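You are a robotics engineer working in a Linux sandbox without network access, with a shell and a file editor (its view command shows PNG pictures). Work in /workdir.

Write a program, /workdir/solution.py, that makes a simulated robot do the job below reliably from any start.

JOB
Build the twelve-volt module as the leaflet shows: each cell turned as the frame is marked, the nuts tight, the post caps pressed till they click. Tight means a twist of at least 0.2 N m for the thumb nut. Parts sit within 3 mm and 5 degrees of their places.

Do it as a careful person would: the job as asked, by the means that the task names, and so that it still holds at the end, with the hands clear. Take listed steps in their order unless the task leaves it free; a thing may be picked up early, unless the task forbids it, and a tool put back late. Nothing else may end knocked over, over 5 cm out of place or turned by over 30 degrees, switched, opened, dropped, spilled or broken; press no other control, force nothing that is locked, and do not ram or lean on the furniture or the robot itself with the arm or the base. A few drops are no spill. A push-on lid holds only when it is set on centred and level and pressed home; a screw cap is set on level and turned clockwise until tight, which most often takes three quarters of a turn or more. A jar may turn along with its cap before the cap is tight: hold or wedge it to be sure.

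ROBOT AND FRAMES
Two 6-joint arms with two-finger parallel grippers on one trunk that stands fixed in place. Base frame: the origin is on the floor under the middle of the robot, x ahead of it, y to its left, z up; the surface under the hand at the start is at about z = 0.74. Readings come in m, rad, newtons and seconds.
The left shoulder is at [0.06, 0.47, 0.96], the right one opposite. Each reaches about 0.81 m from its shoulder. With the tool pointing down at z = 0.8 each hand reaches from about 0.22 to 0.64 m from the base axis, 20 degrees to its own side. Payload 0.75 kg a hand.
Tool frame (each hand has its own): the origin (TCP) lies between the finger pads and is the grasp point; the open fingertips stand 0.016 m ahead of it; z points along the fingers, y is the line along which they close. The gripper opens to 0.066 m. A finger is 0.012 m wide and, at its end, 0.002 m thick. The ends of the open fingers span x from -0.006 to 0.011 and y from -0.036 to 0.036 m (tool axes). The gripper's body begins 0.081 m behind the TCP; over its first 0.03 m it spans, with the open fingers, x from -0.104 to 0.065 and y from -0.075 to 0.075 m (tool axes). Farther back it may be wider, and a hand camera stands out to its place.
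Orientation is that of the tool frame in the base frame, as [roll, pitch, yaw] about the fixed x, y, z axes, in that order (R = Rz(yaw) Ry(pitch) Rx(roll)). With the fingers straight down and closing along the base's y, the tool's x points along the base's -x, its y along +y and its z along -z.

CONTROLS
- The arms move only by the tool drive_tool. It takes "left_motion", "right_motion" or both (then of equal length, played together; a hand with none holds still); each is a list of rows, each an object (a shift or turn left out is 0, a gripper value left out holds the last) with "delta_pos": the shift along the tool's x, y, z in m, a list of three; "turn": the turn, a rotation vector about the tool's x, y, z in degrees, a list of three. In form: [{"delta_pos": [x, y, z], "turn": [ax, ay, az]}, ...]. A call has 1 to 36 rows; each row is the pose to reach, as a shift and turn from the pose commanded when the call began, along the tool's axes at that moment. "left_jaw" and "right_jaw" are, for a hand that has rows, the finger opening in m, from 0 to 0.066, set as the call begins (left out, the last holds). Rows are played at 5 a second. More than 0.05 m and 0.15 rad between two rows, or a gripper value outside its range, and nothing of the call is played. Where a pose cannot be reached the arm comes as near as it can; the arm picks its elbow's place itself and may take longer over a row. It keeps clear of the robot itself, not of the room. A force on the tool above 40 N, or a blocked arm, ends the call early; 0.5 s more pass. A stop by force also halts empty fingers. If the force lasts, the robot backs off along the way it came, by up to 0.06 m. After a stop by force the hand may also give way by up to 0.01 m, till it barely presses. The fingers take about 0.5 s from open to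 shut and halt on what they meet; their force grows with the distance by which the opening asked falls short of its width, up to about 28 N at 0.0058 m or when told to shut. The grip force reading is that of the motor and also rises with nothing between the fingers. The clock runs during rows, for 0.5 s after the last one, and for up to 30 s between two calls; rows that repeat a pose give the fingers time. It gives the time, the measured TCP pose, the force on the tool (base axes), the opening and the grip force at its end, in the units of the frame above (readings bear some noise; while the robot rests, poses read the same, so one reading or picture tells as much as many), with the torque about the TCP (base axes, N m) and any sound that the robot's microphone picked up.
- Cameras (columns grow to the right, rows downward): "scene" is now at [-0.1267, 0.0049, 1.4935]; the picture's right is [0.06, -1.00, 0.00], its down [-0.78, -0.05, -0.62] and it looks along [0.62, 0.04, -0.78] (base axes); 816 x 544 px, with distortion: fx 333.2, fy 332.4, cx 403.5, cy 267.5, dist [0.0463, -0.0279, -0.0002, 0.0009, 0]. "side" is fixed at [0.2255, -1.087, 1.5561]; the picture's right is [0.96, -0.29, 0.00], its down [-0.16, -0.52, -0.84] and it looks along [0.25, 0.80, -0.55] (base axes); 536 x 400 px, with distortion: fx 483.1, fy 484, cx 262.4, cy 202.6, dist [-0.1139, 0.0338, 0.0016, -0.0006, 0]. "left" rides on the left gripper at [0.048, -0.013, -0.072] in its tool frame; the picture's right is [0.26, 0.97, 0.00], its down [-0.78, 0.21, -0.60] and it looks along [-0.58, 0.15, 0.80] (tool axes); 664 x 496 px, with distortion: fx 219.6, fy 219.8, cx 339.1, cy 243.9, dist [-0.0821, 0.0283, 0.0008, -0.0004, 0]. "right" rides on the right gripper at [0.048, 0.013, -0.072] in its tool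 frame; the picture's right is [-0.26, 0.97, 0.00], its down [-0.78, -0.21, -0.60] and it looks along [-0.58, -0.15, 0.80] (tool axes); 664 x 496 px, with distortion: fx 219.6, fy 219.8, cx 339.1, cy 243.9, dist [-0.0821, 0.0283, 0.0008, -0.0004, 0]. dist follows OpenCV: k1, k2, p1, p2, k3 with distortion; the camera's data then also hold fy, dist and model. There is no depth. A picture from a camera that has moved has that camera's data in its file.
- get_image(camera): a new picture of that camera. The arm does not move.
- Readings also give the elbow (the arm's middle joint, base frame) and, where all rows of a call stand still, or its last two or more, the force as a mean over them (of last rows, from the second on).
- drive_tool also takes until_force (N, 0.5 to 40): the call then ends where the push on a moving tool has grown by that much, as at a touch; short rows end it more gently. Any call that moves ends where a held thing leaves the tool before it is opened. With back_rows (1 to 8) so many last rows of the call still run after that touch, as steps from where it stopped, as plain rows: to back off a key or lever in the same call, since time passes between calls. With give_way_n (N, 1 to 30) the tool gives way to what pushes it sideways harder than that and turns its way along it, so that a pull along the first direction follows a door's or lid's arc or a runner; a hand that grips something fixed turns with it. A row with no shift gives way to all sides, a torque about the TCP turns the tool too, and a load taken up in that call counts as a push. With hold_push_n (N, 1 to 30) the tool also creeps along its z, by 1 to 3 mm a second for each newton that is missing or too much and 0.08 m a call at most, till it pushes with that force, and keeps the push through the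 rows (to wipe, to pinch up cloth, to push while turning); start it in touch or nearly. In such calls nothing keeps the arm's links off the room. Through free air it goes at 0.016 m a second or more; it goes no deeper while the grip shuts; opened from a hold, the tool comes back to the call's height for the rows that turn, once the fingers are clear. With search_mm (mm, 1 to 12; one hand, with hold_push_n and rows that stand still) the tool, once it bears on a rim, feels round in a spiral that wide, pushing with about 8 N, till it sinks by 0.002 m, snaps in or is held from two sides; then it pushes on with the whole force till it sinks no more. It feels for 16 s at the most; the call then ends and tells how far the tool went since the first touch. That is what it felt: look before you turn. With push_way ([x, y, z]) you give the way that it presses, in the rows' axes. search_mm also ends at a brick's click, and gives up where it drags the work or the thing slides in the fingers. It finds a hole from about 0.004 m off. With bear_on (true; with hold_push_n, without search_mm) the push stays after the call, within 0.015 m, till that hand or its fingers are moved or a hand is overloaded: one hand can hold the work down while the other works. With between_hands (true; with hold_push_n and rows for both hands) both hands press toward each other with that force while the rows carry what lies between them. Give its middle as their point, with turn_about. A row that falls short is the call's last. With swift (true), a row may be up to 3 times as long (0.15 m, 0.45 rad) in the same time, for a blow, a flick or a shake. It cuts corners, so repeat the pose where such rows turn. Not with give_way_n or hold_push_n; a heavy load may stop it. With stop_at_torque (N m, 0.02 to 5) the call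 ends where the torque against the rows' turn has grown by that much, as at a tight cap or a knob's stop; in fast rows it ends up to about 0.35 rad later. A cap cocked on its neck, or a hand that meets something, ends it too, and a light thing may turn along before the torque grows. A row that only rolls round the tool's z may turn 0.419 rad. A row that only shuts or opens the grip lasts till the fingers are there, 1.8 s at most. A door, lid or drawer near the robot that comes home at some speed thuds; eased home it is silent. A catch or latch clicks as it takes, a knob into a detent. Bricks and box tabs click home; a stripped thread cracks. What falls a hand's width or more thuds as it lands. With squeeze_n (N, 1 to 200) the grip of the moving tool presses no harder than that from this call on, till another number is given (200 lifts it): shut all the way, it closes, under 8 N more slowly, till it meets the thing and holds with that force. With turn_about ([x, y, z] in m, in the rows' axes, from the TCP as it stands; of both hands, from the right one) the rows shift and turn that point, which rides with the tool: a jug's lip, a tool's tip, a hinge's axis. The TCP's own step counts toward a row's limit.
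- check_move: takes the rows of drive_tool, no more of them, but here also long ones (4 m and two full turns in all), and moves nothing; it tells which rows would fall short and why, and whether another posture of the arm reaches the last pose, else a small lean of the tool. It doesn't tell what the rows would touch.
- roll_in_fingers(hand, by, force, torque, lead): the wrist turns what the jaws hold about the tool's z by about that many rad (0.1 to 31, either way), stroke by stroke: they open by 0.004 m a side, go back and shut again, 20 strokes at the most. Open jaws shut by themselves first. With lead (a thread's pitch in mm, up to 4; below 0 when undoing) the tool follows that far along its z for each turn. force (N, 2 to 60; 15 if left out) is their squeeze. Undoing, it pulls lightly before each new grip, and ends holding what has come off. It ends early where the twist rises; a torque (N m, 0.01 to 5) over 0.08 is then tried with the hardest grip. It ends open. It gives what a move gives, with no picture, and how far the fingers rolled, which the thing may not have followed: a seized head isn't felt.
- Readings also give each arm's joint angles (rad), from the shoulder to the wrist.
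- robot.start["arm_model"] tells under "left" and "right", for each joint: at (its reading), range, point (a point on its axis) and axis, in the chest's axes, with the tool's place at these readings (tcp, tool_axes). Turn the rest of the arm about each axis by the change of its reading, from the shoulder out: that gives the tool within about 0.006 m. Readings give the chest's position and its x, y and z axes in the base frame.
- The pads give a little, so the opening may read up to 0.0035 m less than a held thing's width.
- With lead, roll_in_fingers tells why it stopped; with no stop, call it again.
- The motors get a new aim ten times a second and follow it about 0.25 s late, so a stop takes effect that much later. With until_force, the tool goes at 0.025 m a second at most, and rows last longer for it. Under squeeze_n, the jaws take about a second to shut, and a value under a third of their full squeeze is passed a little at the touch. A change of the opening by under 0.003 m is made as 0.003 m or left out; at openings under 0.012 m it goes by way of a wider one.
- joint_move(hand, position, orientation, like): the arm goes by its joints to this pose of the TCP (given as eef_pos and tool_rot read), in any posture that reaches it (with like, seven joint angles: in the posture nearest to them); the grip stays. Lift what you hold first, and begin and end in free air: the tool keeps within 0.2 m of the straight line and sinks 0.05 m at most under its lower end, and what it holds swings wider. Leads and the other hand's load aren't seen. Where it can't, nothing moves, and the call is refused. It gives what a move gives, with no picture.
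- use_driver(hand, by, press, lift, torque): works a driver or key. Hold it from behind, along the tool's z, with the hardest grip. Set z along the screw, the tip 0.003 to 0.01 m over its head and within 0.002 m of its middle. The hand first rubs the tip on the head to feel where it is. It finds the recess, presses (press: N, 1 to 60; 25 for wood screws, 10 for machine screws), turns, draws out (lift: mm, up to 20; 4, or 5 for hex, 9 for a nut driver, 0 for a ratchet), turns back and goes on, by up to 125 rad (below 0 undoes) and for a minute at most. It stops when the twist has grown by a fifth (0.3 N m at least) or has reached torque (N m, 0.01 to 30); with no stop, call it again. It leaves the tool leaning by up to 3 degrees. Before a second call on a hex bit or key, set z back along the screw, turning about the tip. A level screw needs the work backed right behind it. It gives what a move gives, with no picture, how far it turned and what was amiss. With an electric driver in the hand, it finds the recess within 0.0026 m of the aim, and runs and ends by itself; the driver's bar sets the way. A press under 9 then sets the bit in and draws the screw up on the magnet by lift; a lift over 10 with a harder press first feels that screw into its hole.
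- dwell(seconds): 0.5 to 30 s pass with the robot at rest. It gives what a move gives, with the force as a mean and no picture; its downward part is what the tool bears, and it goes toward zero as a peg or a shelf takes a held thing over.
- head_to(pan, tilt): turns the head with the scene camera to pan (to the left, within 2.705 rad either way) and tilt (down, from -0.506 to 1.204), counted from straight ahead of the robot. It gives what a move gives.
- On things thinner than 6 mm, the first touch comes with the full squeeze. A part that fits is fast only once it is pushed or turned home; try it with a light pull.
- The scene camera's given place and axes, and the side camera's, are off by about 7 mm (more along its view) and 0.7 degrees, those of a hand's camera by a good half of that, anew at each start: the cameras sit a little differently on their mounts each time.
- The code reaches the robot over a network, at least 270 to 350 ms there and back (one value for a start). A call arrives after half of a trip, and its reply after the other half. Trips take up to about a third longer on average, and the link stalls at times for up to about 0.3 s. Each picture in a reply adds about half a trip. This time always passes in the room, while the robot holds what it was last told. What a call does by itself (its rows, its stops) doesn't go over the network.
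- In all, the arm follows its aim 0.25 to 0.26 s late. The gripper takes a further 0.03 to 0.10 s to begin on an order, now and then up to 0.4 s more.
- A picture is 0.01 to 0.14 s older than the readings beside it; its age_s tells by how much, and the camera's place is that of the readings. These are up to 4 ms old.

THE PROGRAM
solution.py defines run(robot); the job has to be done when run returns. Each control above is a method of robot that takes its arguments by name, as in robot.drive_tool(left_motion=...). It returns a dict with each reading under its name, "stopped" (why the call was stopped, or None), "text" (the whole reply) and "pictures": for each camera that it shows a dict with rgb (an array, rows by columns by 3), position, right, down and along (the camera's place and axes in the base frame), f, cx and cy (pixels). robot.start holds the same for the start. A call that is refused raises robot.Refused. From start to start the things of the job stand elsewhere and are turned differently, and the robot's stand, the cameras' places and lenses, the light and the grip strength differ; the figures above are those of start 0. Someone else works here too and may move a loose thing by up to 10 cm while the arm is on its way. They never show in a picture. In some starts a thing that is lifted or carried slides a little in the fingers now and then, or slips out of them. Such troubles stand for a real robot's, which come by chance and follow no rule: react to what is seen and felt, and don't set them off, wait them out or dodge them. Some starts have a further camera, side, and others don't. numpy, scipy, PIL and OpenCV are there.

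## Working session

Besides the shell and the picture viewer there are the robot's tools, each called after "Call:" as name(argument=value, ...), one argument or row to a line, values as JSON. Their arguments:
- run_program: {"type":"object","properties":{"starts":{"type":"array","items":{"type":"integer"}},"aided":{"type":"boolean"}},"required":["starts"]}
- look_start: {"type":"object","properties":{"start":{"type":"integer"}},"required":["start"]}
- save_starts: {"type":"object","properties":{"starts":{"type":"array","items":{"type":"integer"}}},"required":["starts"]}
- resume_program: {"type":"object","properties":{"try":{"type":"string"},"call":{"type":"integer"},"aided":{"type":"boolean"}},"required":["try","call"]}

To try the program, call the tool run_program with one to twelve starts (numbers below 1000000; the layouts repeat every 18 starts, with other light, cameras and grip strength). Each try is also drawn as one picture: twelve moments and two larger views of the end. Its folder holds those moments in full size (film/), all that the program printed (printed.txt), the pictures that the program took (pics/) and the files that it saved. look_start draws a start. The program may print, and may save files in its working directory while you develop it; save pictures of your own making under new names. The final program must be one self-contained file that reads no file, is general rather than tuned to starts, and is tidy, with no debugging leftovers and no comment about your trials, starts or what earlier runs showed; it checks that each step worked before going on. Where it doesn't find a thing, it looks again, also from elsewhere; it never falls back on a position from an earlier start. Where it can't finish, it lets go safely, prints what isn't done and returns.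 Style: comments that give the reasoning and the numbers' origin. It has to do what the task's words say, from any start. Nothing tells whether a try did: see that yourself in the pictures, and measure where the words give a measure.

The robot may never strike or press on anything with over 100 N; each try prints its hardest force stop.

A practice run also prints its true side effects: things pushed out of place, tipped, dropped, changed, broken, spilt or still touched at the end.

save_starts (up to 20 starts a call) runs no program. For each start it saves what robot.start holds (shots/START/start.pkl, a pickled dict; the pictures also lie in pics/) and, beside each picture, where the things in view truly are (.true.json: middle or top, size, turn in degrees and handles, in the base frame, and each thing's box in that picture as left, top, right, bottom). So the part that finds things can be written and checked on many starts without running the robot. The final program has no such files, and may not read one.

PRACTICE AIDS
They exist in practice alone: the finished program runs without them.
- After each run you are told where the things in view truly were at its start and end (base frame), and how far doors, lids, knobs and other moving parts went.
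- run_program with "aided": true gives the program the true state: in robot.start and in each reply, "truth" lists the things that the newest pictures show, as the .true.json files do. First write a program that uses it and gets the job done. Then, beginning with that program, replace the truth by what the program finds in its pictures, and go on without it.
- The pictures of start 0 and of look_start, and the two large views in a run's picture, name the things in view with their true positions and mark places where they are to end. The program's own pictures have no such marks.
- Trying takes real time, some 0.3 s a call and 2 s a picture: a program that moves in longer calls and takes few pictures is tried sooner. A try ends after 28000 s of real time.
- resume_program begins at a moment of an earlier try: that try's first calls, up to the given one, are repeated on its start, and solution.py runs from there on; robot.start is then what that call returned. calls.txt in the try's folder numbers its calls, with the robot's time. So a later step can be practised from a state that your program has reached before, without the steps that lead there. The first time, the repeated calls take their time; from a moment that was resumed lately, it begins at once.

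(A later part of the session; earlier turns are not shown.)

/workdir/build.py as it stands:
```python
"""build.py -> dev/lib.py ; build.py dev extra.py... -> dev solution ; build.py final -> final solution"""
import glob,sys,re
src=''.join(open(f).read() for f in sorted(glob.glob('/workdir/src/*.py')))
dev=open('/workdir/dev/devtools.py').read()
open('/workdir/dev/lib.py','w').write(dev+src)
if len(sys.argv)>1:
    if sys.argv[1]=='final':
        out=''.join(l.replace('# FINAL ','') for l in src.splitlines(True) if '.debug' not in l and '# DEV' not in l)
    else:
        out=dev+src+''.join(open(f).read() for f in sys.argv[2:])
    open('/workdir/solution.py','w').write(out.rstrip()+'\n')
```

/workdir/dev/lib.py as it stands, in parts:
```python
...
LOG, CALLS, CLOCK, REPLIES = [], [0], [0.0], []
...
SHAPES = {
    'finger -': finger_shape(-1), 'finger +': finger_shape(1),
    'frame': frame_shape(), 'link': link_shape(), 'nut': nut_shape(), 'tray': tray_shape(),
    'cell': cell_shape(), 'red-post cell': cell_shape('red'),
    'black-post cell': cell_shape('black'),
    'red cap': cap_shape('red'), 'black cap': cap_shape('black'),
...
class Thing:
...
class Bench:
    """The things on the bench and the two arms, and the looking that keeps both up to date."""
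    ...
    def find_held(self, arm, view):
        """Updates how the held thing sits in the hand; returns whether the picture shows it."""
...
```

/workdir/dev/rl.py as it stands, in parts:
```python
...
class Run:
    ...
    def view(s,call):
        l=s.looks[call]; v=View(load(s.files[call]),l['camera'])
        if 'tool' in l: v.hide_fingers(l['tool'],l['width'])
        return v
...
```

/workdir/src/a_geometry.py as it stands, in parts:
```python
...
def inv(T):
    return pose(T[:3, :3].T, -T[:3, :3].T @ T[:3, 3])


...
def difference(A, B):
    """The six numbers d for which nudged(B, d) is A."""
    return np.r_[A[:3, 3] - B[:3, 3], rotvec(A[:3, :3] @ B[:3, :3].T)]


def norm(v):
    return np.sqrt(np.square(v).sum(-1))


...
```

```bash
cd /workdir; cat src/h_job.py
```

```text
# ------------------------------------------------------------------ the job

# The parts' places on the frame, in the leaflet's order. The marked strip reads + - + - from
# the left, and each cell has that terminal towards it, so the posts end up at the front corners.
SLOTS = (1.5 * PITCH, 0.5 * PITCH, -0.5 * PITCH, -1.5 * PITCH)
NEAR, FAR = SLOT_X - STUD_X, SLOT_X + STUD_X
LINKS = ((FAR, PITCH), (NEAR, 0), (FAR, -PITCH))
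TAB = 1.5 * MM
STEPS = (
    [(kind, upright(SLOT_X, y, FLOOR, yaw)) for kind, y, yaw in
     zip(('red-post cell', 'cell', 'cell', 'black-post cell'), SLOTS, (np.pi, 0, np.pi, 0))]
    + [('link', upright(x, y, FLOOR + PAD_TOP)) for x, y in LINKS]
    + [('nut', upright(x, y + side * PITCH / 2, FLOOR + PAD_TOP + TAB)) for x, y in LINKS for side in (1, -1)]
    + [('red cap', upright(NEAR, SLOTS[0], FLOOR + PAD_TOP)), ('black cap', upright(NEAR, SLOTS[3], FLOOR + PAD_TOP))])
# How far above its seat a part first meets what guides it: the slot's rim, a stud or a post.
ENTRY = {**dict.fromkeys(CELLS, WALL_TOP - FLOOR), 'link': STUD_TOP - PAD_TOP, 'nut': STUD_TOP - PAD_TOP - TAB,
         **dict.fromkeys(('red cap', 'black cap'), POST_TOP - PAD_TOP)}
THREAD = 7 * MM             # a nut slips down its stud to this height; seven turns remain
ROUND_NUT = 0.037           # the jaws' opening that clears a nut's knob by 6 mm a side
FINGERTIP = np.array([3.4, 0, 16.4]) * MM   # the middle of the shut fingers' end


class Job(Handling):
    """The leaflet's steps, each with its check."""

    done = 0

    def prepare(self):
        """Finds the things, and lets each hand learn its own errors on the frame."""
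        self.park()
        self.robot.head_to(pan=0.0, tilt=0.87)
        self.survey()
        if not self.frame:
            raise Setback('the frame is not to be seen')
        for arm in self.arms:
            side = np.sign(arm.shoulder[1])
            # Leant back a little, the camera has plain mat behind the fingertips.
            arm.jump(hand_pose((0.36, 0.3 * side, 0.95), lean=(0, 10 * DEG, 0)))
            arm.calibrate_camera()
            # Views from three sides and slants tell the six joints' offsets apart.
            for ahead, aside, height, yaw, slant in ((-0.1, 0.08, 0.17, -35, 20), (-0.03, 0.1, 0.16, -85, 15),
                                                     (-0.13, 0.02, 0.14, 15, 25)):
                place = self.frame.place + [ahead, side * aside, height]
                place -= (place - arm.shoulder) * [1, 1, 0] * max(0, 1 - 0.68 / norm((place - arm.shoulder)[:2]))
                lean = rot_z(side * yaw * DEG) @ [0, -slant * DEG, 0]
                self.travel(arm, arm.leant_into_reach(hand_pose(place, side * yaw * DEG, lean)), jaw=WIDE)
                self.find_frame(arm, arm.look())
            self.stand_aside(arm)
        say('offsets', self.left.offsets * 1e3, self.right.offsets * 1e3, np.sqrt(np.diag(self.belief)) * 1e3)  # DEV
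        self.park()
        self.calibrate_head()
        self.survey()

    # ---- the frame

    def workable(self, T, spare):
        """Whether the left hand can stand upright over every terminal of a frame at T."""
        return all(self.left.reaches(hand_pose(apply(T, (x, y, 0.155)), -1.0), spare)
                   and lifts(self.left, 'cell', apply(T, (SLOT_X, y, 0)), spare)
                   for x in (NEAR, FAR) for y in SLOTS[::3])

    def plan_slide(self, direct):
        """A way for the frame to a workable place, and the loose things that stand in it."""
        start, plans = upright(*self.frame.place[:2], TABLE, yaw_of(self.frame.T)), []
        box = self.frame.shape
        corners = np.array(list(itertools.product(*zip(box.low, box.high))))
        others = self.things(self.frame, *self.fitted)
        cages = [apply(inv(start), apply(thing.T, thing.shape.cage))[:, :2] for thing in others]

        def gaps(places):
            moves = (places - start[:3, 3]) @ start[:3, :2]
            return np.array([np.maximum(box.low[:2] - (cage - moves[:, None]), cage - moves[:, None] - box.high[:2]).max(2).min()
                             for cage in cages])

        wanted = np.minimum(0.02, gaps(start[None, :3, 3]) - 3 * MM)
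        for x, y in itertools.product(np.arange(0.33, 0.46, 0.015), np.arange(0.16, 0.3, 0.01)):
            goal = pose(start[:3, :3], (x, y, TABLE))
            # Its right side has to leave the strip free that both hands reach.
            outline = apply(goal, corners)
            if not self.workable(goal, 0.018) or outline[:, 1].min() < 0.04 or depth_in(self.area, outline).min() < 0.012:
                continue
            for via in [[(x, start[1, 3], TABLE)]] + [[]] * direct:
                stops = np.array([start[:3, 3]] + via + [goal[:3, 3]])
                way = polyline(stops, 0.015)
                blocking = [thing for thing, tight in zip(others, gaps(way) < wanted) if tight]
                if self.tray not in blocking:
                    cost = norm(np.diff(stops, axis=0)).sum() + sum(0.3 if thing.kind in CELLS else 0.1 for thing in blocking)
                    plans.append((cost + 0.5 * abs(x - 0.38), [pose(start[:3, :3], p) for p in way], blocking))
        if not plans:
            raise Setback('there is no way to slide the frame within reach')
        return min(plans, key=lambda plan: plan[0])[1:]

    def slide_frame(self):
        """Draws the frame to where the left hand reaches all of it; as it stands, no hand does."""
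        for _ in range(24):
            if self.workable(self.frame.T, 6 * MM) and self.frame.place[1] > 0.1:
                return
            grasps = [self.plan_grasp(arm, self.frame) for arm in self.arms]
            # If the right hand has to begin, the frame comes towards the robot first.
            way, blocking = self.plan_slide(direct=grasps[0] is not None)
            # Caps would be left between the frame and the handover, and the first cell behind the frame.
            blocking = [thing for thing in self.loose if 'cap' in thing.kind and thing.place[1] < 0.1] + blocking
            blocking += [cell for cell in self.stock(STEPS[0][0]) if not lifts(self.left, cell.kind, cell.place, 6 * MM)]
            say('slide', self.frame.place * 1e3, '->', way[-1][:3, 3] * 1e3, len(way), [t.kind for t in blocking])  # DEV
            if blocking:
                self.bring_near(blocking[0], np.concatenate([apply(T, self.frame.shape.cage) for T in way]))
                continue
            options = [(arm, grasp, list(itertools.takewhile(lambda T: arm.reaches(T @ grasp.local, 0.006), way)))
                       for arm, grasp in zip(self.arms, grasps) if grasp]
            # Taken off its middle, the frame turns as it slides: so only far enough for a better hold.
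            options = [(arm, grasp, part[:5] if grasp.width < 0.01 else part) for arm, grasp, part in options]
            if not options:
                raise Setback('neither hand gets at the frame')
            self.drag(*max(options, key=lambda option: len(option[2]) - option[1].cost / 100))
        raise Setback('the frame does not come within reach')

    def drag(self, arm, grasp, way):
        say('drag', arm.name, grasp.cost, way[-1][:3, 3] * 1e3)  # DEV
        self.grip(arm, self.frame, grasp)
        goals = [T @ grasp.local for T in way[2::2] + way[-1:]]
        stopped = arm.follow(goals, pace=0.012)['stopped']
        # The soft joints trail by some centimetres under the 15 to 20 N that it takes. The
        # second pull starts from the strained arm, so it needs less than that on top.
        beyond = shifted(goals[-1], (goals[-1] - arm.tool)[:3, 3] * [0.6, 0.6, 0])
        say('   lag', difference(goals[-1], arm.tool) * [1e3, 1e3, 1e3, 57, 57, 57], arm.width)  # DEV
        if not stopped and arm.reaches(beyond):
            arm.follow([beyond], pace=0.012)
        arm.relax()
        say('   lag', difference(goals[-1], arm.tool) * [1e3, 1e3, 1e3, 57, 57, 57], arm.width)  # DEV
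        T = arm.tool @ inv(grasp.local)
        self.set_frame(upright(*T[:2, 3], TABLE, yaw_of(T)))
        self.landmark = None
        self.let_go(arm, grasp.opening, 0.08)
        self.find_frame(arm, arm.look())

    # ---- the parts

    def fetch(self, kind):
        """Ends with a part of this kind upright in the left hand."""
        for _ in range(12):
            if self.left.held:
                return
            self.look_for(kind)
            stock = sorted(self.stock(kind), key=lambda thing: norm(thing.place - self.left.shoulder))
            for thing in stock:
                grasp = self.takeable(thing, thing.level)
                if grasp:
                    say('take', kind, thing.place * 1e3)  # DEV
                    return self.take(self.left, thing, grasp, fine=True)
            self.bring_near(stock[0])
        raise Setback(f'the {kind} does not come within reach')

    def over(self, seat, height):
        """The tool's pose that holds the part this high over its seat."""
        thing = self.left.held
        T = self.frame.T @ raised(seat, height)
        # Where the part may be turned, the jaws close along the cells, clear of the links.
        turn = wrap(yaw_of(self.frame.T) - np.pi / 2 - yaw_of(pose((T @ inv(thing.local))[:3, :3] @ DOWN)))
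        if thing.shape.period:
            turn = thing.shape.period * np.round(turn / thing.shape.period)
        return T @ upright(0, 0, 0, turn) @ inv(thing.local)

    def line_up(self, seat):
        """Brings the part over its seat. Both are seen in one picture, so the arm's errors cancel."""
        arm = self.left
        entry = ENTRY[arm.held.kind]
        self.travel(arm, self.over(seat, entry + 0.03))
        for k in range(6):
            view = arm.look()
            if self.find_frame(arm, view) > 0.02:
                raise Moved('the frame stands elsewhere')
            if not self.find_held(arm, view):
                raise Setback(f'the {arm.held.kind} does not show in the hand')
            self.focus(arm, view, seat)
            goal = self.over(seat, entry + 7 * MM)
            miss = difference(arm.tool @ arm.held.local, goal @ arm.held.local)
            say('   line up', miss * [1e3, 1e3, 1e3, 57, 57, 57])  # DEV
            if k and norm(miss[:2]) < 1.6 * MM and norm(miss[3:]) < 1.2 * DEG:
                return
            arm.move(goal, pace=0.015)

    def on_seat(self, seat):
        """The held part's pose, counted from its seat."""
        return inv(self.frame.T @ seat) @ self.left.tool @ self.left.held.local

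    def lower(self, seat):
        """Lowers the part into or onto what guides it, and on until it bears."""
        arm, kind = self.left, self.left.held.kind
        entry, rest = ENTRY[kind], THREAD * (kind == 'nut')
        # No more than 7 mm past the rim at first: blocked there, the arm presses with some 10 N.
        reply = arm.follow([self.over(seat, entry - 7 * MM)], pace=0.007)
        say('   in', self.on_seat(seat)[2, 3] * 1e3, reply['left_force'], arm.width)  # DEV
        if self.on_seat(seat)[2, 3] > entry - 3.3 * MM and not reply['stopped']:
            arm.send([arm.aim] * 2, hold_push_n=8, search_mm=6)
            say('   searched', self.on_seat(seat)[2, 3] * 1e3)  # DEV
        if self.on_seat(seat)[2, 3] < entry - 3.3 * MM and kind != 'nut':
            reply = arm.follow([raised(arm.tool, -self.on_seat(seat)[2, 3] - 4 * MM)], pace=0.008)
            say('   down', self.on_seat(seat)[2, 3] * 1e3, reply['left_force'], arm.width)  # DEV
        # One that has slipped out may well have dropped into place: the inspection tells.
        if arm.holding:
            # It may have slid or tipped in the fingers instead of going down.
            self.find_held(arm, arm.look())
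            T = self.on_seat(seat)
            say('   seated', kind, T[:3, 3] * 1e3, tilt_of(T) / DEG)  # DEV
            if T[2, 3] > rest + min(5 * MM, 0.6 * (entry - rest)) or tilt_of(T) > 7 * DEG:
                raise Moved(f'the {kind} does not go down on its seat')

    def fit(self, kind, seat):
        """Sets a part on its seat and lets go of it."""
        arm = self.left
        if not self.workable(self.frame.T, 0):
            self.put_away(arm)
        if not arm.held:
            self.slide_frame()
        self.fetch(kind)
        self.line_up(seat)
        checkpoint(self, 'lined')  # DEV
        arm.clicked = False
        self.lower(seat)
        thing, arm.held = arm.held, None
        thing.local, thing.T, self.landmark = seat, self.frame.T @ seat, None
        self.fitted.append(thing)
        if arm.adrift or kind in CELLS:
            arm.relax()
        self.let_go(arm, arm.grasp.width + 5.5 * MM)

    def inspect(self, thing, highest):
        """Checks from up to three sides that the part is in place, at most this high over its seat."""
        arm, seen = self.left, False
        for yaw in np.array([-90, -45, -125]) * DEG:
            station = self.frame.T @ hand_pose(thing.local[:3, 3] + [0, 0, thing.shape.high[2] + 0.045], yaw)
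            if yaw != -90 * DEG or norm((station - arm.tool)[:3, 3]) > 0.04:
                self.travel(arm, arm.leant_into_reach(station), jaw=0.05)
            view = arm.look()
            self.find_frame(arm, view)
            T = self.find_fitted(arm, view, thing)
            if T is not None:
                off, seen = difference(T, thing.T), True
                # The task's limits: 3 mm and 5 degrees.
                if off[2] < highest and norm(off[:2]) < 3 * MM and norm(off[3:]) < 5 * DEG:
                    return
        if not seen:
            self.fitted.remove(thing)
        raise Setback(f'the {thing.kind} is not in its place')

    # ---- nuts and caps

    def round_nut(self, nut, roll, tips):
        """The tool's pose with this roll, and with the fingertips this high over the nut's seat."""
        square = nut.T @ hand_pose((0, 0, tips + FINGERTIP[2]), -np.pi / 2)
        # The nut comes 2 mm nearer to the pads' middle than the TCP is, or it rolls out under torque.
        return square @ upright(0, 0, 0, roll - self.left.readings_for(square)[5]) @ upright(-2 * MM, 0, 0)

    def regrip(self, nut, roll, tips):
        """Opens, turns back to this roll, and sets the fingertips this high round the nut."""
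        arm, goal = self.left, self.round_nut(nut, roll, tips)
        if arm.adrift:
            arm.relax()
        if arm.roll(roll, jaw=ROUND_NUT)['stopped']:
            raise Setback('the open fingers met something beside the nut')
        arm.regain_track()
        say('   regrip', (arm.tool - goal)[:3, 3] * 1e3)  # DEV
        if norm((goal - arm.tool)[:3, 3]) > 1.8 * MM:
            arm.move(goal, within=1.5 * MM, pace=0.01)
            arm.relax()
        if norm((goal - arm.tool)[:3, 3]) > 2.5 * MM:
            raise Setback('the hand does not settle round the nut')

    def twist(self, nut, roll, **options):
        """Turns the nut until the wrist has this roll; returns the torque, and whether that ended it."""
        arm = self.left
        before = arm.angles[5]
        reply = arm.roll(roll, **options)
        say('   turn', arm.angles[5], reply['left_moment'][2], arm.width, reply['left_gripper_force'])  # DEV
        if not 0.021 < arm.width < 0.026 or 'torque' not in (reply['stopped'] or 'torque'):
            raise Setback('the fingers lost the nut')
        nut.turned += arm.angles[5] - before
        return reply['left_moment'][2], bool(reply['stopped'])

    def tighten(self, nut):
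        """Runs a nut down stroke by stroke, and twists it until the wrist's torque shows it tight."""
        arm = self.left
        middle = arm.readings_for(nut.T @ hand_pose((0, 0, 0.03), -np.pi / 2))[5]
        self.travel(arm, self.round_nut(nut, middle, 0.032), jaw=ROUND_NUT)
        # The torque reading holds the joint's own friction, some 0.06 N m; free strokes show it.
        roll, running = middle, [0.06]
        # For the first four turns the knob stands so high that the fingertips can pass over the
        # link's sleeve, 12.5 mm above the seat. A light grip, some 12 N, does for these.
        while nut.turned < 3.2 * 2 * np.pi:
            self.regrip(nut, roll, 15.5 * MM)
            running.append(self.twist(nut, 2.8, jaw=0.0215)[0])
            roll = -2.8
        # From then on they have to stay beside the sleeve: 0.6 rad to either side.
        for _ in range(44):
            self.regrip(nut, middle - 0.6, 10 * MM)
            torque, stopped = self.twist(nut, middle + 0.6, step=0.25, jaw=0, stop_at_torque=0.2)
            if not stopped:
                running.append(torque)
                continue
            # The 0.2 N m that are asked, and twice the reading's noise on top. Small steps,
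            # since the knob's ribs let the torque rise and fall.
            self.regrip(nut, middle - 0.6, 10 * MM)
            arm.jaws(0)
            while arm.aim[5] < middle + 0.3:
                if self.twist(nut, arm.aim[5] + 0.06)[0] - np.median(running) > 0.26:
                    say('   tight', np.median(running), len(running), nut.turned)  # DEV
                    return self.let_go(arm, arm.width + 5.5 * MM)
        raise Setback('the nut does not come tight')

    def press(self, cap):
        """Presses on the cap with shut fingers, harder and harder until it has clicked."""
        arm = self.left
        top = cap.T @ hand_pose((0, 0, cap.shape.high[2]), -np.pi / 2) @ pose(p=-FINGERTIP)
        self.travel(arm, raised(top, 0.014), jaw=0, within=1.5 * MM)
        arm.follow([raised(top, 2 * MM)], pace=0.006)
        for force in (14, 22, 30):
            reply = arm.send([arm.aim] * 18, hold_push_n=force)
            say('   press', force, reply['left_force'], difference(arm.tool, top)[:3] * 1e3)  # DEV
            if arm.clicked:
                return self.travel(arm, raised(top, 0.035), jaw=0.035)
        raise Setback(f'the {cap.kind} does not click')

    # ---- all of it

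    def step(self, number):
        """One step of the leaflet, taken up wherever an earlier attempt left it."""
        kind, seat = STEPS[number]
        if len(self.fitted) == number:
            self.fit(kind, seat)
        thing = self.fitted[number]
        fasten = self.tighten if kind == 'nut' else self.press if 'cap' in kind else None
        if fasten:
            self.inspect(thing, THREAD + 4.5 * MM)
            before = thing.place
            fasten(thing)
        self.inspect(thing, 4.5 * MM)
        # A finger that has shoved the whole module feels much like a tight nut.
        if fasten and norm((thing.place - before)[:2]) > 5 * MM:
            raise Moved('the module has shifted under the hand')

    def put_away(self, arm):
        """Stands what the hand holds on the mat: on a handy spot, or else where it came from."""
        if arm.holding:
            spot = self.free_spot(arm, arm.held, arm.grasp, NOTHING)
            self.set_down(arm, arm.held.level if spot is None else spot)
        arm.held = None

    def withdraw(self):
        """Empties the hands and takes them out of the way."""
        for arm in self.arms:
            self.put_away(arm)
            if arm.tool[2, 3] < 0.92:
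                arm.relax()
                self.let_go(arm, arm.width + 5 * MM, 0.05)
        self.park()

    def attempt(self, action, *details):
        """Tries an action until it works, ten times at most, finding all things anew in between."""
        setback = None
        for count in range(10):
            try:
                # What was merely moved has just been seen in its new place.
                if setback and (self.right.held or count % 3 == 0 or not isinstance(setback, Moved)):
                    self.withdraw()
                    self.survey()
                return action(*details)
            except (Setback, self.robot.Refused, np.linalg.LinAlgError) as trouble:
                say('SETBACK', repr(trouble))  # DEV
                checkpoint(self, 'setback')  # DEV
                setback = trouble
        raise Setback(str(setback))

    def build(self):
        """Does the job, or as much of it as it can, and ends with the hands empty and clear."""
        try:
            if not self.done: self.attempt(self.prepare)  # DEV
            # FINAL self.attempt(self.prepare)
            while self.done < len(STEPS):
                self.attempt(self.step, self.done)
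                self.done += 1
                checkpoint(self, 'step')  # DEV
            print('The module is built.')
        except Setback as trouble:
            print(f'Not done, since {trouble}:', ', '.join(kind for kind, _ in STEPS[self.done:]))
        try:
            self.withdraw()
        except (Setback, self.robot.Refused) as trouble:
            print(f'The hands are not clear, since {trouble}.')


def run(robot):
    Job(robot).build()
```

```bash
cd /workdir/dev; ls; cat rl.py; cat an13.py | head -60; cat t8.py; cat t7.py; cat mk.py; cat main1.py; cat full.py
```

```text
an1.py
an10.py
an11.py
an12.py
an13.py
an14.py
an2.py
an3.py
an4.py
an5.py
an6.py
an7.py
an8.py
an9.py
ba_cell.py
ba_finger.py
ba_frame.py
base0.py
bm1.py
cl.py
devtools.py
ed.py
ev.py
exp1.py
exp10.py
exp2.py
exp3.py
exp4.py
exp5.py
exp6.py
exp7.py
exp8.py
exp9.py
finger.pkl
finger2.pkl
fit_finger.py
fit_finger2.py
fl.py
fl2.py
full.py
he1.pkl
he1.py
he2.py
he3.py
he4.py
kin0.py
lib.py
logs.py
main1.py
map.py
mk.py
mont.py
mv.py
nut1.py
nut2.py
nut3.py
play1.py
play2.py
rl.py
sl.sh
small_items.pkl
src_ctx7
t1.py
t10.py
t2.py
t3.py
t4.py
t5.py
t6.py
t7.py
t8.py
t9.py
tr.py
tune.py
tune2.py
tune3.py
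tune_frame.py
tune_small.py
util.py
v1.py
v2.py
v3.py
viz.py
from util import *; import pickle,os
from lib import *
np.set_printoptions(precision=1,suppress=True,linewidth=200)
class Run:
    def __init__(s,name):
        s.dir=f'/workdir/runs/{name}'; d=pickle.load(open(s.dir+'/log.pkl','rb')); s.log=d['log']; s.rep={r['call']:r for r in d['replies']}
        calls=[c for c,r in s.rep.items() if r['name']=='get_image']; fs=sorted(f for f in glob.glob(s.dir+'/pics/*.png') if not os.path.basename(f).startswith('000'))
        fs.sort(key=lambda f:int(os.path.basename(f).split('_')[0])); s.files=dict(zip(calls[::-1],fs[::-1])); s.looks={l['call']:l for l in s.log if l['what'] in('look','scene')}
    def view(s,call):
        l=s.looks[call]; v=View(load(s.files[call]),l['camera'])
        if 'tool' in l: v.hide_fingers(l['tool'],l['width'])
        return v
    def fits(s,call): return [l for l in s.log if l['what']=='fit' and l['call']==call]
    def truth(s,call): return s.rep[call]['reply'].get('truth') or []
class FakeRobot: start=pickle.load(open('/workdir/shots/0/start.pkl','rb'))
ARM={n:Arm(FakeRobot,n) for n in('left','right')}
"""inspect with three starts: present parts, and the next (absent) part in the same picture"""
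from rl import *
import re,sys,collections
D=collections.defaultdict(list)
spread = np.r_[MM, MM, 3 * MM, np.full(3, 1.5 * DEG)]
def best(v,kind,T,others):
    fits=[refine(v,shifted(T,[0,0,l]),[(SHAPES[kind],np.eye(4))],spread,others) for l in(0,4*MM,8*MM)]
    f=max(fits,key=lambda f:f.support); return [f.support,f.count,resemblance(v,SHAPES[kind],f.T[:3,:3],f.T[None,:3,3],None)[0],*difference(f.T,T)[:3]*1e3,norm(difference(f.T,T)[3:])/DEG]
for d in sorted(glob.glob(f'/workdir/runs/{sys.argv[1]}*'),key=lambda d:int(d.split('start')[-1])):
    n=d.split('/')[-1]; r=Run(n); L=open(d+'/say.txt').read().split('\n')
    for l in L:
        m=re.match(r'\[ *(\d+) +[\d.]+\] +(.*)',l)
        if m and m.group(2).startswith('inspect'):
            c=int(m.group(1)); f=[f for f in r.fits(c) if f['kind']!='frame'][-1]; v=r.view(c)
            others=[(SHAPES[k],T) for k,T in f['others']]
            D[f['kind'].split()[-1]].append(best(v,f['kind'],f['prior'],others))
            F=f['others'][0][1]; k=[i for i,(kind,seat) in enumerate(STEPS) if kind==f['kind'] and norm((F@seat-f['prior'])[:3,3])<.005][0]
            if k+1<len(STEPS) and v.shows(v.project(apply(F@STEPS[k+1][1],[0,0,.012])[None]))[0]:
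                kind,seat=STEPS[k+1]; D['absent '+kind.split()[-1]].append(best(v,kind,F@seat,others+[(SHAPES[f['kind']],f['prior'])]))
np.set_printoptions(precision=2)
for k,v in D.items(): print(k,len(v)); print(np.percentile(v,[0,50,90,100],axis=0).round(2))
"""replay Bench.search on logged looks"""
from rl import *; import lib,sys,time
def replay(n,c):
    r=Run(n); v=r.view(c); f=r.fits(c)[0]; l=r.looks[c]
    b=Bench(FakeRobot); b.belief*=.05; arm=b.left if l['arm']=='left' else b.right; arm.angles=l['q']
    t=Thing(f['kind'],f['prior'],f['floor']); t0=time.time()
    try: fit=b.search(arm,v,t,[(SHAPES[k],T) for k,T in f['parts']],[(SHAPES[k],T) for k,T in f['others']]); print('->',fit.support,fit.T[:3,3]*1e3,yaw_of(fit.T)/DEG,'%.1fs'%(time.time()-t0))
    except Setback as e: print(e)
for a in sys.argv[1:]:
    n,c=a.split(':'); replay(n,int(c))
"""planning dry run: t7.py [seed...]; seeds >= 100 are made-up layouts"""
from t6 import *
import lib,sys
out=[]
lib.say=lambda *a: None
rng=np.random.default_rng(0)
def noisy(T,mm,deg=1): return nudged(T,np.r_[rng.normal(0,mm*1e-3,2),0,0,0,rng.normal(0,deg*DEG)])
class Dry(Job):
    def take(s,arm,thing,grasp,fine=False): s.loose.remove(thing); arm.held=thing; arm.grasp=grasp; thing.local=inv(grasp.local); out.append('%s%d:%s'%(arm.name[0],pitch(grasp)+.5,thing.kind[:5]))
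    def set_down(s,arm,spot): t=arm.held; arm.held=None; t.T=noisy(spot,1.5); s.loose.append(t); out[-1]+='>(%d,%d)'%tuple(spot[:2,3]*100+.5)
    def draw(s,arm,thing,grasp,way): out.append('%s%d:%s(%d,%d)~(%d,%d)'%(arm.name[0],pitch(grasp)+.5,thing.kind[:5],*thing.place[:2]*100+.5,*way[-1][:2,3]*100+.5)); thing.T=noisy(way[-1],2.5)
    def drag(s,arm,grasp,way): s.set_frame(noisy(way[-1],5,2.5)); out.append('DRAG%s%d(%d,%d)'%(arm.name[0],pitch(grasp)+.5,*way[-1][:2,3]*100+.5))
    def look_for(s,kind): pass
def shuffle(b,moved):
    """cells and caps anew, as the real layouts have them; one thing moved by up to 10 cm"""
    F=b.frame.place
    def put(t,f):
        for _ in range(300):
            T=f(); cage=apply(T,t.shape.cage)
            if not b.in_way(cage,.025,t) and depth_in(b.area,cage).min()>.01 and cage[:,0].max()<(.72 if abs(T[1,3]-F[1])<.22 else .8): t.T=T; return
    if moved>=1:
        cells=[t for t in b.loose if t.kind in CELLS]
        for t in cells: t.old=t.T; t.T=upright(2,2,TABLE)
        for t in cells:
            put(t,lambda: upright(rng.uniform(.46,.74),t.old[1,3]+rng.uniform(-.04,.04),TABLE,np.pi*(abs(yaw_of(t.old))>1.5)+rng.uniform(-36,36)*DEG))
            if t.place[0]>1: t.T=t.old
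    if moved>=2:
        t=rng.choice(b.things(b.tray)); a=rng.uniform(0,7); T0=t.T
        def f(): a=rng.uniform(0,2*np.pi); return nudged(T0,np.r_[rng.uniform(.03,.1)*np.array([np.cos(a),np.sin(a)]),0,0,0,rng.uniform(-.3,.3)])
        put(t,f); out.append('[%s moved]'%t.kind)
if __name__=='__main__':
  for s in map(int,sys.argv[1:]) if sys.argv[1:] else range(18):
    rng=np.random.default_rng(s); b=world(s%100%18,Dry); t0=time.time(); out.clear(); shuffle(b,s//100); start=[(t.kind[:5],*(t.place[:2]*100).round().astype(int).tolist(),int(yaw_of(t.T)/DEG)) for t in b.things() if t.kind in CELLS+('frame',)]
    try:
        for kind,seat in STEPS:
            b.slide_frame(); b.fetch(kind); t=b.left.held; b.left.held=None; t.local=seat; t.T=b.frame.T@seat; b.fitted.append(t); out[-1]='|' if kind in CELLS else ''
    except Setback as e: out.append('FAIL '+str(e)+' '+str(start)); pickle.dump([(t.kind,t.T) for t in b.things()],open(f'/tmp/fail{s}.pkl','wb'))
    if os.environ.get('Q') and 'FAIL' not in out[-1]: print('%d:%d/%.0fs'%(s,sum(o[:1] in('l','r','D') and not('nut' in o or 'link' in o) for o in out),time.time()-t0),end=' ',flush=True); continue
    print('\n'*bool(os.environ.get('Q')),s,'%.1fs'%(time.time()-t0),' '.join(o for o in out if o and not('nut' in o or 'link' in o) or 'FAIL' in o),flush=True)
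"""mk.py RUN CKCALL body.py [aimcall]: dev solution that resumes from a checkpoint (embedded)."""
import sys,pickle,base64,subprocess,zlib
run,ck,body=sys.argv[1:4]
d=pickle.load(open(f'/workdir/runs/{run}/ck_{ck}.pkl','rb'))
if len(sys.argv)>4:
    c=int(sys.argv[4]); L=pickle.load(open(f'/workdir/runs/{run}/log.pkl','rb'))['log']
    for k,n in enumerate(('left','right')):
        f=[l for l in L if l['what']=='follow' and l['arm']==n and l['call']<=c]
        if f: d['arms'][k][0]['aim']=f[-1]['aim']
    d['call']=c
open('/tmp/ck.py','w').write('\nRESUME=%r\n'%base64.b64encode(zlib.compress(pickle.dumps(d))).decode())
subprocess.run(['python3','/workdir/build.py','dev','/workdir/dev/main1.py','/tmp/ck.py',body])
def snapshot(job):
    th=job.things()+[a.held for a in job.arms if a.held]
    ix=lambda t: None if t is None else th.index(t)
    return dict(things=[dict(t.__dict__) for t in th], frame=ix(job.frame), tray=ix(job.tray), loose=[ix(t) for t in job.loose], fitted=[ix(t) for t in job.fitted],
        job={k:v for k,v in job.__dict__.items() if k not in('robot','left','right','arms','frame','tray','loose','fitted')},
        arms=[({k:(v.__dict__ if k=='grasp' and v else v) for k,v in a.__dict__.items() if k not in('robot','held','partner')},ix(a.held)) for a in job.arms], call=CALLS[0])
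def restore(robot,d):
    job=Job.__new__(Job); job.robot=robot; job.__dict__.update(d['job']); th=[]; job.__dict__.setdefault('ghosts',[]); job.__dict__.setdefault('head_error',pose(p=d['job'].get('scene_shift',np.zeros(3)))); job.__dict__.setdefault('done',len(d['fitted']))
    for t in d['things']: x=Thing.__new__(Thing); x.__dict__.update(t); th.append(x); x.__dict__.setdefault('turned',0.0); x.__dict__.setdefault('floor','tray' if x.kind=='nut' and x.place[1]<-.03 else 'mat')
    g=lambda i: None if i is None else th[i]
    job.frame,job.tray,job.loose,job.fitted=g(d['frame']),g(d['tray']),[g(i) for i in d['loose']],[g(i) for i in d['fitted']]; arms=[]
    for a,h in d['arms']: x=Arm.__new__(Arm); x.__dict__.update(a); x.robot=robot; x.held=g(h); x.__dict__.setdefault('clicked',False); x.__dict__.setdefault('gripped',x.held and x.held.local); x.__dict__.setdefault('grasp',None); arms.append(x)
    for x in arms:
        if x.grasp: g=Grasp.__new__(Grasp); g.__dict__.update(x.grasp); x.grasp=g
    job.left,job.right=job.arms=tuple(arms); job.left.partner,job.right.partner=job.right,job.left; CALLS[0]=d['call']
    return job
def checkpoint(job,tag):
    if not SAY[0]: return
    pickle.dump(snapshot(job),open('ck_%d.pkl'%CALLS[0],'wb')); say('CHECKPOINT',tag,len(job.fitted))
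def truth_now(job,kinds=None):
    return [(t['name'][:9],t['centre'],t['yaw'],t['tilt']) for t in job.robot.truth or [] if not kinds or any(k in t['name'] for k in kinds)]
RESUME=None
def harness(robot,body):
    import base64,zlib
    SAY[0]=open('say.txt','w'); spy=Spy(robot)
    try:
        job=restore(spy,pickle.loads(zlib.decompress(base64.b64decode(RESUME)))) if RESUME else Job(spy)
        if RESUME and 'left_eef_pos' in robot.start:
            for a in job.arms: a.note(robot.start)
        body(job); print('ended well at',CLOCK[0],CALLS[0])
    except BaseException as e:
        say(traceback.format_exc()); print('FAILED',repr(e)[:200],CLOCK[0],CALLS[0])
    dump()
def run(robot): harness(robot,Job.build)
```

```bash
cd /workdir/dev; cat an8.py; cat t6.py; cat t3.py | head -40; cat t9.py; cat v3.py; cat devtools.py | head -70; cat ed.py; cat ev.py
```

```text
import re,glob,sys,numpy as np,collections
np.set_printoptions(precision=1,suppress=True,linewidth=200)
D=collections.defaultdict(list)
for d in sorted(glob.glob(f'/workdir/runs/{sys.argv[1]}*')):
    first=True
    for l in open(d+'/say.txt'):
        if 'shut' in l: first=True
        m=re.match(r'\[ *(\d+).*held (.*?) ([\d.]+) (\d+) \[(.*)\]',l)
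        if m:
            k=m.group(2).split()[-1]; D[k,first].append((d.split('start')[-1],int(m.group(1)),float(m.group(3)),np.array(m.group(5).split(),float))); first=False
for k,v in sorted(D.items()):
    X=np.array([x[3] for x in v]); S=np.array([x[2] for x in v]); med=np.median(X,0); mad=1.48*np.median(np.abs(X-med),0)
    print(k,len(v),'med',med,'mad',mad,'support',np.percentile(S,[0,5,50]))
    for s,c,sup,x in v:
        if (np.abs(x-med)>np.maximum(4*mad,[2.5,1.5,2.5,1.5,3,1.5])).any(): print('     ',s,c,sup,x)
from t3 import *; import lib
class R:
    def __init__(s,st): s.start=st
def world(s,cls=None):
    st=pickle.load(open(f'../shots/{s}/start.pkl','rb')); b=(cls or Handling)(R(st)); T=[Thing(*tpose(t)) for t in truth(s)]
    b.frame=[t for t in T if t.kind=='frame'][0]; b.loose=[t for t in T if t.kind!='frame']
    N=np.array([t.place for t in T if t.kind=='nut']); y=[yaw_of(t.T) for t in T if t.kind=='nut'][0]
    b.tray=Thing('tray',upright(*N.mean(0)[:2],TABLE,wrap(y,np.pi/2)))
    b.area=mat_area(View(st['pictures']['scene']))
    return b
def pitch(g): return np.degrees(np.arccos(-g.local[2,2]))
if __name__=='__main__':
  for s in range(18):
    b=world(s); t0=time.time(); o=''
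    for t in b.things(b.tray):
        G=[(a.name[0],b.plan_grasp(a,t)) for a in b.arms]; G=[(n,g) for n,g in G if g]
        o+=' %s:%s'%(t.kind[0]+('c' if 'cap' in t.kind else ''),'/'.join('%s%d%s'%(n,pitch(g)+.5,'' if abs(g.cost-pitch(g))<1 else '+%d'%(g.cost-pitch(g)+.5)) for n,g in G) or 'NONE(%.2f,%.2f,%d)'%(*t.place[:2],yaw_of(t.T)/DEG))
    print(s,'%.1fs'%(time.time()-t0),o)
from logs import *; from lib import *; from viz import *; import time
KIND={'module frame':'frame','red-post cell':'red-post cell','two-stud cell':'cell','black-post cell':'black-post cell','sleeved copper link':'link','thumb nut':'nut','red post cap':'red cap','black post cap':'black cap'}
def tpose(t):
    k=KIND[t['name']]; y=t['yaw']+(90 if k in('frame','link') else -90)
    return k,upright(*t['centre'][:2],t['foot_top_z'][0],y*DEG)
if __name__=='__main__':
  for s in (1,2,3,5,8,13):
    v=View(readlog(f'007_start{s}')[0]['pic']); T=[tpose(t) for t in truth(s)]; print('start',s)
    for k,n in (('frame',1),('cell',4),('link',3),('nut',6),('red cap',1),('black cap',1)):
        t0=time.time(); b=spot(v,SHAPES[k],np.array([.5,0,.74]),1,count=n+2,floor='tray' if k=='nut' else 'mat'); o=''
        for sc,P in b:
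            d,y=min((norm(P[:2,3]-Q[:2,3]),wrap(yaw_of(P)-yaw_of(Q),SHAPES[k].period or 1e-9)) for kk,Q in T if k in kk)
            o+=' %.2f(%d,%d)'%(sc,d*1e3,y/DEG)
        print('  %-9s %.2fs'%(k,time.time()-t0),o)
"""take_stock on the hand views of prepare, and survey on head views"""
from rl import *; import lib,sys,time
from t3 import tpose,truth
lib.say=lambda *a: None
for s in sys.argv[2:]:
    n=f'{sys.argv[1]}_start{s}'; r=Run(n); T=[Thing(*tpose(t)) for t in truth(int(s)%18)]; head=[c for c,l in r.looks.items() if l['what']=='scene'][0]
    area=mat_area(r.view(head)); out=''
    for c in [head]+[c for c in r.looks if c<32 and r.fits(c)]:
        v=r.view(c); b=Bench(FakeRobot); b.area=area; b.frame=[t for t in T if t.kind=='frame'][0]; t0=time.time()
        b.tray=next(iter(b.gather(v,'tray',1)),None); b.take_stock(v); good=0; bad=[]
        for t in b.loose:
            d=min(norm((t.place-u.place)[:2]) for u in T if u.kind==t.kind)
            if d<.025: good+=1
            else: bad.append('%s(%d,%d)'%(t.kind,*t.place[:2]*100))
        out+=' | %d: %d %s %.0fs'%(c,good,' '.join(bad),time.time()-t0)
    print(s,out,flush=True)
"""v3.py COLSxSIZE run:call[:kind]... : overlay of the logged fit itself"""
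from rl import *; from viz import *
import sys
def B(l): return [(SHAPES[k],T) for k,T in l]
ims=[]
for a in sys.argv[2:]:
    n,c,*o=a.split(':'); r=Run(n); c=int(c); v=r.view(c); fs=[]
    for f in r.fits(c):
        if o and o[0] not in f['kind']: continue
        g=refine(v,f['T'],B(f['parts']),[1e-6]*6,B(f['others']),f['floor'],spans=(2,)); fs.append(g); print(a,f['kind'],'%.2f %.2f'%(f['support'],g.support),g.count)
    ims.append(overlay(v,fs,s=int(sys.argv[1].split('x')[1]),pad=25))
cv2.imwrite('/tmp/v.png',tile(ims,int(sys.argv[1].split('x')[0])))
# ---- development harness (prepended in dev builds only)
import pickle, time, os, sys, traceback
import numpy as np
np.set_printoptions(precision=2, suppress=True, linewidth=200)
LOG, CALLS, CLOCK, REPLIES = [], [0], [0.0], []
SAY = [None]
def say(*a):
    line = '[%3d %6.1f] ' % (CALLS[0], CLOCK[0]) + ' '.join(('%.3f' % x if isinstance(x, float) else str(x)) for x in a)
    if SAY[0]: SAY[0].write(line + '\n'); SAY[0].flush()
    else: print(line)
class Spy:
    """Wraps the robot: counts calls, records replies."""
    def __init__(self, robot):
        self._robot, self.start, self.Refused = robot, robot.start, robot.Refused
        self.truth = robot.start.get('truth'); self.cpu = time.process_time()
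    def __getattr__(self, name):
        if name.startswith('_'): raise AttributeError(name)
        f = getattr(self._robot, name)
        def call(**kw):
            think = time.process_time() - self.cpu
            r = f(**kw); CALLS[0] += 1; CLOCK[0] = r.get('time', CLOCK[0])
            slim = {k: v for k, v in r.items() if k not in ('pictures',)}
            slim['pictures'] = {c: {k: v for k, v in p.items() if k != 'rgb'} for c, p in (r.get('pictures') or {}).items()}
            REPLIES.append(dict(call=CALLS[0], name=name, kw=kw, reply=slim, think=think))
            if r.get('truth') and name == 'get_image': self.truth = r['truth']
            if r.get('stopped'): say('STOPPED', name, r['stopped'])
            extra = [l for l in r['text'].split('\n') if name != 'get_image' and not l.startswith(('time:', 'left_', 'right_', 'chest', 'head pan', 'left joints', 'right joints', 'truth', 'stops so far'))]
            if extra: say('TEXT', name, ' | '.join(extra)[:700])
            self.cpu = time.process_time()
            return r
        return call
    def __getstate__(self): return {}
def dump():
    pickle.dump(dict(log=LOG, replies=REPLIES), open('log.pkl', 'wb'))
def names(bodies):
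    n={id(s):k for k,s in SHAPES.items()}
    return [(n[id(s)],T) for s,T in bodies]
def sub(f,a,b):
    f='/workdir/'+f; s=open(f).read(); assert s.count(a)==1,(f,a,s.count(a)); open(f,'w').write(s.replace(a,b))
def between(f,a,b,new):
    f='/workdir/'+f; s=open(f).read(); assert s.count(a)==1,(f,a,s.count(a)); i=s.index(a); j=s.index(b,i) if b else len(s); open(f,'w').write(s[:i]+new+s[j:])
"""ev.py RUNPREFIX : notable events per start"""
import sys,glob,re
for d in sorted(glob.glob(f'/workdir/runs/{sys.argv[1]}*'),key=lambda d:(d.split('_start')[0],int(d.split('start')[-1]))):
    L=open(d+'/say.txt').read().split('\n'); out=[]; ctx=''
    for l in L:
        m=re.match(r'\[ *(\d+) +[\d.]+\] +(.*)',l)
        if not m: continue
        c,t=m.groups()
        if t.startswith(('take','carry','draw ','drag')): ctx=re.sub(r' *[\[\d].*','',t)
        if t.startswith('STOPPED') and 'torque grew' not in t and 'it sank' not in t: out.append(f'{c} {ctx}: '+re.sub(r'STOPPED drive_tool stopped in |\(the readings.*|; the commanded.*','',t))
        elif t.startswith('SETBACK'): out.append(f'{c} {ctx}: {t[8:110]}')
        elif t.startswith('searched'): out.append(f'{c} {ctx[5:]} {t[:13]}')
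        elif t.startswith('TEXT') and 'heard' in t and 'snap' not in t: out.append(f'{c} {ctx}: '+re.search(r'heard: [^|]*',t).group(0))
        elif t.startswith('NOTE'): out.append(f'{c} {t[5:120]}')
    print(d.split('/')[-1],'|',' | '.join(out),'|',open(d+'/printed.txt').read().strip().split('\n')[-1][:80] if len(sys.argv)>2 else '')
```

```bash
cd /workdir; python3 build.py; cd dev; cat > t11.py <<'E'
"""replay find_held on logged looks: t11.py RUNPREFIX ; prints those where the new result differs from the logged or is large"""
from rl import *; import lib,sys,time
lib.say=lambda *a: None
def replay(r,f,gripped):
    c=f['call']; v=r.view(c); l=r.looks[c]
    b=Bench(FakeRobot); arm=b.left if l['arm']=='left' else b.right
    class A: pass
    a=A(); a.tool=l['tool']; t=Thing(f['kind'],f['prior']); t.local=inv(a.tool)@f['prior']; a.held=t; a.gripped=gripped if gripped is not None else t.local
    b.bodies=lambda *x: [(SHAPES[k],T) for k,T in f['others']]
    before=t.local; ok=b.find_held(a,v)
    return ok,difference(t.local,before)*[1e3,1e3,1e3,57,57,57],difference(inv(a.tool)@f['T'],before)*[1e3,1e3,1e3,57,57,57],lib.LOG[-1]['support']
for d in sorted(glob.glob(f'/workdir/runs/{sys.argv[1]}*'),key=lambda d:int(d.split('start')[-1])):
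    n=d.split('/')[-1]; r=Run(n); H=[l for l in r.log if l['what']=='fit' and l.get('held')]; last=None; cnt=0
    for f in H:
        L=inv(r.looks[f['call']]['tool'])@f['prior']
        if last is None or last['kind']!=f['kind'] or f['call']-last['call']>8: g=L
        last=f
        old=difference(f['T'],f['prior'])*[1e3,1e3,1e3,57,57,57]
        if norm(old[:3])>4 or norm(old[3:])>4 or f['support']<.68:
            ok,new,old,s=replay(r,f,g); cnt+=1
            print(n,f['call'],f['kind'],ok,'new %.2f'%s,new,'old %.2f'%f['support'],old,flush=True)
E
timeout 550 python3 t11.py 025
```

```text
025_start1 487 nut True new 0.94 [-1.7  0.   4.1  0.1  2.5 -0. ] old 0.94 [-1.7  0.   4.1  0.1  2.5 -0. ]
025_start4 792 nut True new 0.88 [ 1.1 -0.2 -0.6  0.3  2.3 -0. ] old 0.71 [  9.5  -2.  -10.4   0.2  10.2   0.2]
025_start4 794 nut True new 1.00 [-10.6   2.   16.1  -0.4 -10.9  -0.1] old 1.00 [-10.5   2.   16.1  -0.4 -11.   -0.1]
025_start7 122 cell True new 0.86 [ 1.   0.2  4.6 -0.2  0.5  0.1] old 0.86 [ 0.9  0.1  4.6 -0.2  0.4  0.1]
025_start7 393 nut True new 0.86 [ 0.1  0.2  0.1 -0.1  1.1  0. ] old 0.71 [  8.5  -1.5 -10.1   0.2   9.4   0.1]
025_start7 395 nut True new 0.97 [ -9.6   1.7  11.2  -0.6 -11.4  -0. ] old 1.00 [ -9.6   1.7  11.2  -0.7 -11.5  -0. ]
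025_start7 566 nut True new 0.85 [ 0.2  0.1 -0.6 -0.3  0.3  0. ] old 0.74 [ 10.7  -1.8 -13.2  -0.4  11.1   0.3]
025_start7 568 nut True new 0.97 [-11.3   1.8  13.3   0.1 -12.6  -0.3] old 0.97 [-11.2   1.8  13.3   0.2 -12.6  -0.3]
025_start7 748 nut True new 0.82 [ 0.1 -0.   0.2  0.2  0.9 -0. ] old 0.82 [ 6.6 -1.2 -7.4  0.2  7.2  0.1]
025_start7 755 nut True new 1.00 [-6.5  1.4 11.4 -1.2 -4.3  0.1] old 1.00 [-6.5  1.4 11.4 -1.2 -4.3  0.1]
025_start7 774 nut True new 0.94 [ 0.2  0.1  5.6  0.1  3.5 -0. ] old 0.94 [ 0.2  0.1  5.6  0.1  3.5 -0. ]
025_start13 509 nut True new 0.84 [-3.4 -0.  -1.3  0.1  0.4  0. ] old 0.85 [-3.6 -0.2 -1.8  0.3 -1.1 -0. ]
025_start16 277 link True new 0.98 [ 0.5 -0.1  0.1  0.5  3.9  0.2] old 1.00 [ 0.5 -0.1  0.3  0.5  4.1  0.2]
025_start16 503 nut True new 0.90 [-0.1  0.2  1.2  0.1  1.4 -0. ] old 0.90 [ 0.4 -0.3 -3.1 -0.7 -5.  -0.1]
025_start16 505 nut True new 0.88 [-0.1  0.3  3.4  0.8  6.   0.1] old 0.88 [-0.1  0.3  3.4  0.8  6.   0.1]
025_start19 44 red cap True new 0.94 [-0.4  0.   3.1 -0.3  1.3  0. ] old 0.94 [ 1.2 -0.6 -2.9 -1.2 -8.8 -0.2]
025_start19 121 cell True new 0.88 [ 1.   0.5  6.6 -0.4  0.5 -0.1] old 0.90 [ 1.   0.7  6.6 -0.5  0.6 -0.1]
025_start19 251 link True new 0.96 [-2.  -0.   0.3  0.3 -4.5  0.2] old 0.93 [-2.   0.   0.4  0.3 -4.5  0.2]
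025_start22 602 nut True new 0.94 [ 2.3 -0.3 -1.9  0.2  6.7 -0. ] old 0.97 [ 2.3 -0.3 -1.9  0.2  6.7 -0. ]
025_start28 349 link True new 0.69 [-0.  -0.2 -0.7  0.   1.  -0.3] old 0.66 [-0.  -0.2 -0.8  0.2  1.  -0.4]
025_start28 644 nut True new 0.94 [-0.1  0.   0.1  0.1  0.2 -0. ] old 0.76 [ 7.7 -1.2 -9.3  0.2  8.4  0.1]
025_start28 646 nut True new 0.97 [-7.   1.3 13.5 -0.8 -1.8  0. ] old 0.94 [-6.9  1.2 13.3 -0.6 -1.7  0. ]
025_start28 652 nut True new 0.89 [ 0.4 -0.  -0.8 -0.   0.2 -0. ] old 0.71 [ 6.8 -1.2 -8.9  0.5  6.5  0.1]
025_start28 685 nut True new 0.68 [ 2.  -0.2 -2.3 -0.1  2.8  0. ] old 0.79 [ 7.3 -1.1 -8.8  0.1  8.4  0.1]
025_start28 687 nut True new 0.70 [-2.9  0.4  3.7  0.2 -2.5  0. ] old 0.68 [-3.   0.6  3.9 -0.2 -2.6 -0.1]
025_start28 689 nut True new 0.68 [-2.4  0.3  3.4  0.2 -1.3  0. ] old 0.71 [-3.3  0.4  4.1  0.3 -3.5  0. ]
025_start28 693 nut True new 0.77 [ 0.4  0.  -0.4 -0.2  0.6 -0. ] old 0.74 [ 6.4 -1.  -7.4  0.2  7.7  0.1]
025_start28 697 nut True new 0.79 [-4.   0.9  5.3 -0.   2.7 -0.2] old 0.79 [-4.   0.9  5.3 -0.   2.6 -0.2]
025_start28 703 nut True new 0.74 [-0.6 -0.   0.5  0.2 -0.8 -0. ] old 0.73 [ 5.8 -1.  -7.9  0.4  5.  -0. ]
025_start28 705 nut True new 0.91 [-4.5  1.   6.1 -0.2  1.4 -0.1] old 0.91 [-4.6  1.   6.3 -0.2  1.5 -0.1]
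025_start28 749 nut True new 0.79 [ 4.6 -1.  -5.3  0.7  6.1 -0.1] old 0.74 [ 7.9 -1.2 -9.1  0.1 10.2  0. ]
025_start28 751 nut True new 0.65 [-2.7  0.3  3.8  0.5 -0.9  0. ] old 0.66 [-7.5  1.2  9.7  0.1 -6.4 -0. ]
025_start28 776 nut True new 0.67 [ 0.2 -0.  -1.6  0.2  0.7 -0.1] old 0.70 [ 3.4 -0.2 -5.4 -0.5  4.   0.1]
025_start28 780 nut True new 0.88 [-3.3  0.3  4.5  0.4 -2.5 -0.1] old 0.91 [-3.1  0.3  4.3  0.4 -2.3 -0.1]
025_start28 782 nut True new 0.71 [-0.3 -0.1  0.2  0.3 -0.2 -0.1] old 0.76 [ 6.2 -0.9 -8.1 -0.2  5.5  0. ]
025_start28 784 nut True new 0.73 [-3.4  0.6  4.2  0.6  3.3  0. ] old 0.81 [-4.7  0.9  5.9  0.1  1.6 -0.1]
025_start28 819 nut True new 0.71 [ 0.8 -0.4 -0.8  0.6  2.6  0.1] old 0.66 [ 0.6 -0.4 -0.7  0.7  1.8  0. ]
025_start28 821 nut True new 0.80 [ 6.9 -0.9 -8.4  0.1  8.3 -0. ] old 0.72 [ 7.  -0.6 -8.4 -0.7  8.9  0. ]
025_start28 823 nut True new 0.67 [ 1.7 -0.3 -2.   0.1  3.2 -0.1] old 0.66 [ 1.5 -0.2 -1.7  0.   3.1 -0.1]
025_start28 825 nut True new 0.72 [-4.8  0.8  7.9  0.7  3.6  0.2] old 0.78 [-5.7  1.   8.9  0.4  1.4 -0.1]
025_start28 827 nut True new 0.72 [ 0.2 -0.  -0.4  0.1  0.1  0. ] old 0.67 [-0.1 -0.  -0.1  0.1 -0.2 -0. ]
025_start28 829 nut True new 0.72 [ 0.   0.1  0.  -0.1  0.3  0. ] old 0.67 [ 0.2  0.  -0.3 -0.1  0.3  0. ]
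025_start34 785 nut True new 0.91 [ 0.6 -0.  -0.4 -0.2  1.8  0. ] old 0.71 [ 6.7 -1.1 -7.6 -0.1  9.   0.1]
025_start34 787 nut True new 1.00 [ -7.6   1.3   8.5  -0.6 -10.9  -0. ] old 1.00 [ -7.7   1.3   8.6  -0.6 -11.1  -0. ]
025_start37 44 red cap True new 0.88 [-0.3  0.1  4.1 -0.2  2.1  0. ] old 0.94 [ 1.3 -0.9 -2.2 -0.9 -7.9 -0.2]
025_start37 182 black-post cell True new 0.83 [ 0.8 -0.1  5.4  0.   0.7  0. ] old 0.82 [ 0.9 -0.3  5.3  0.2  0.7  0. ]
```

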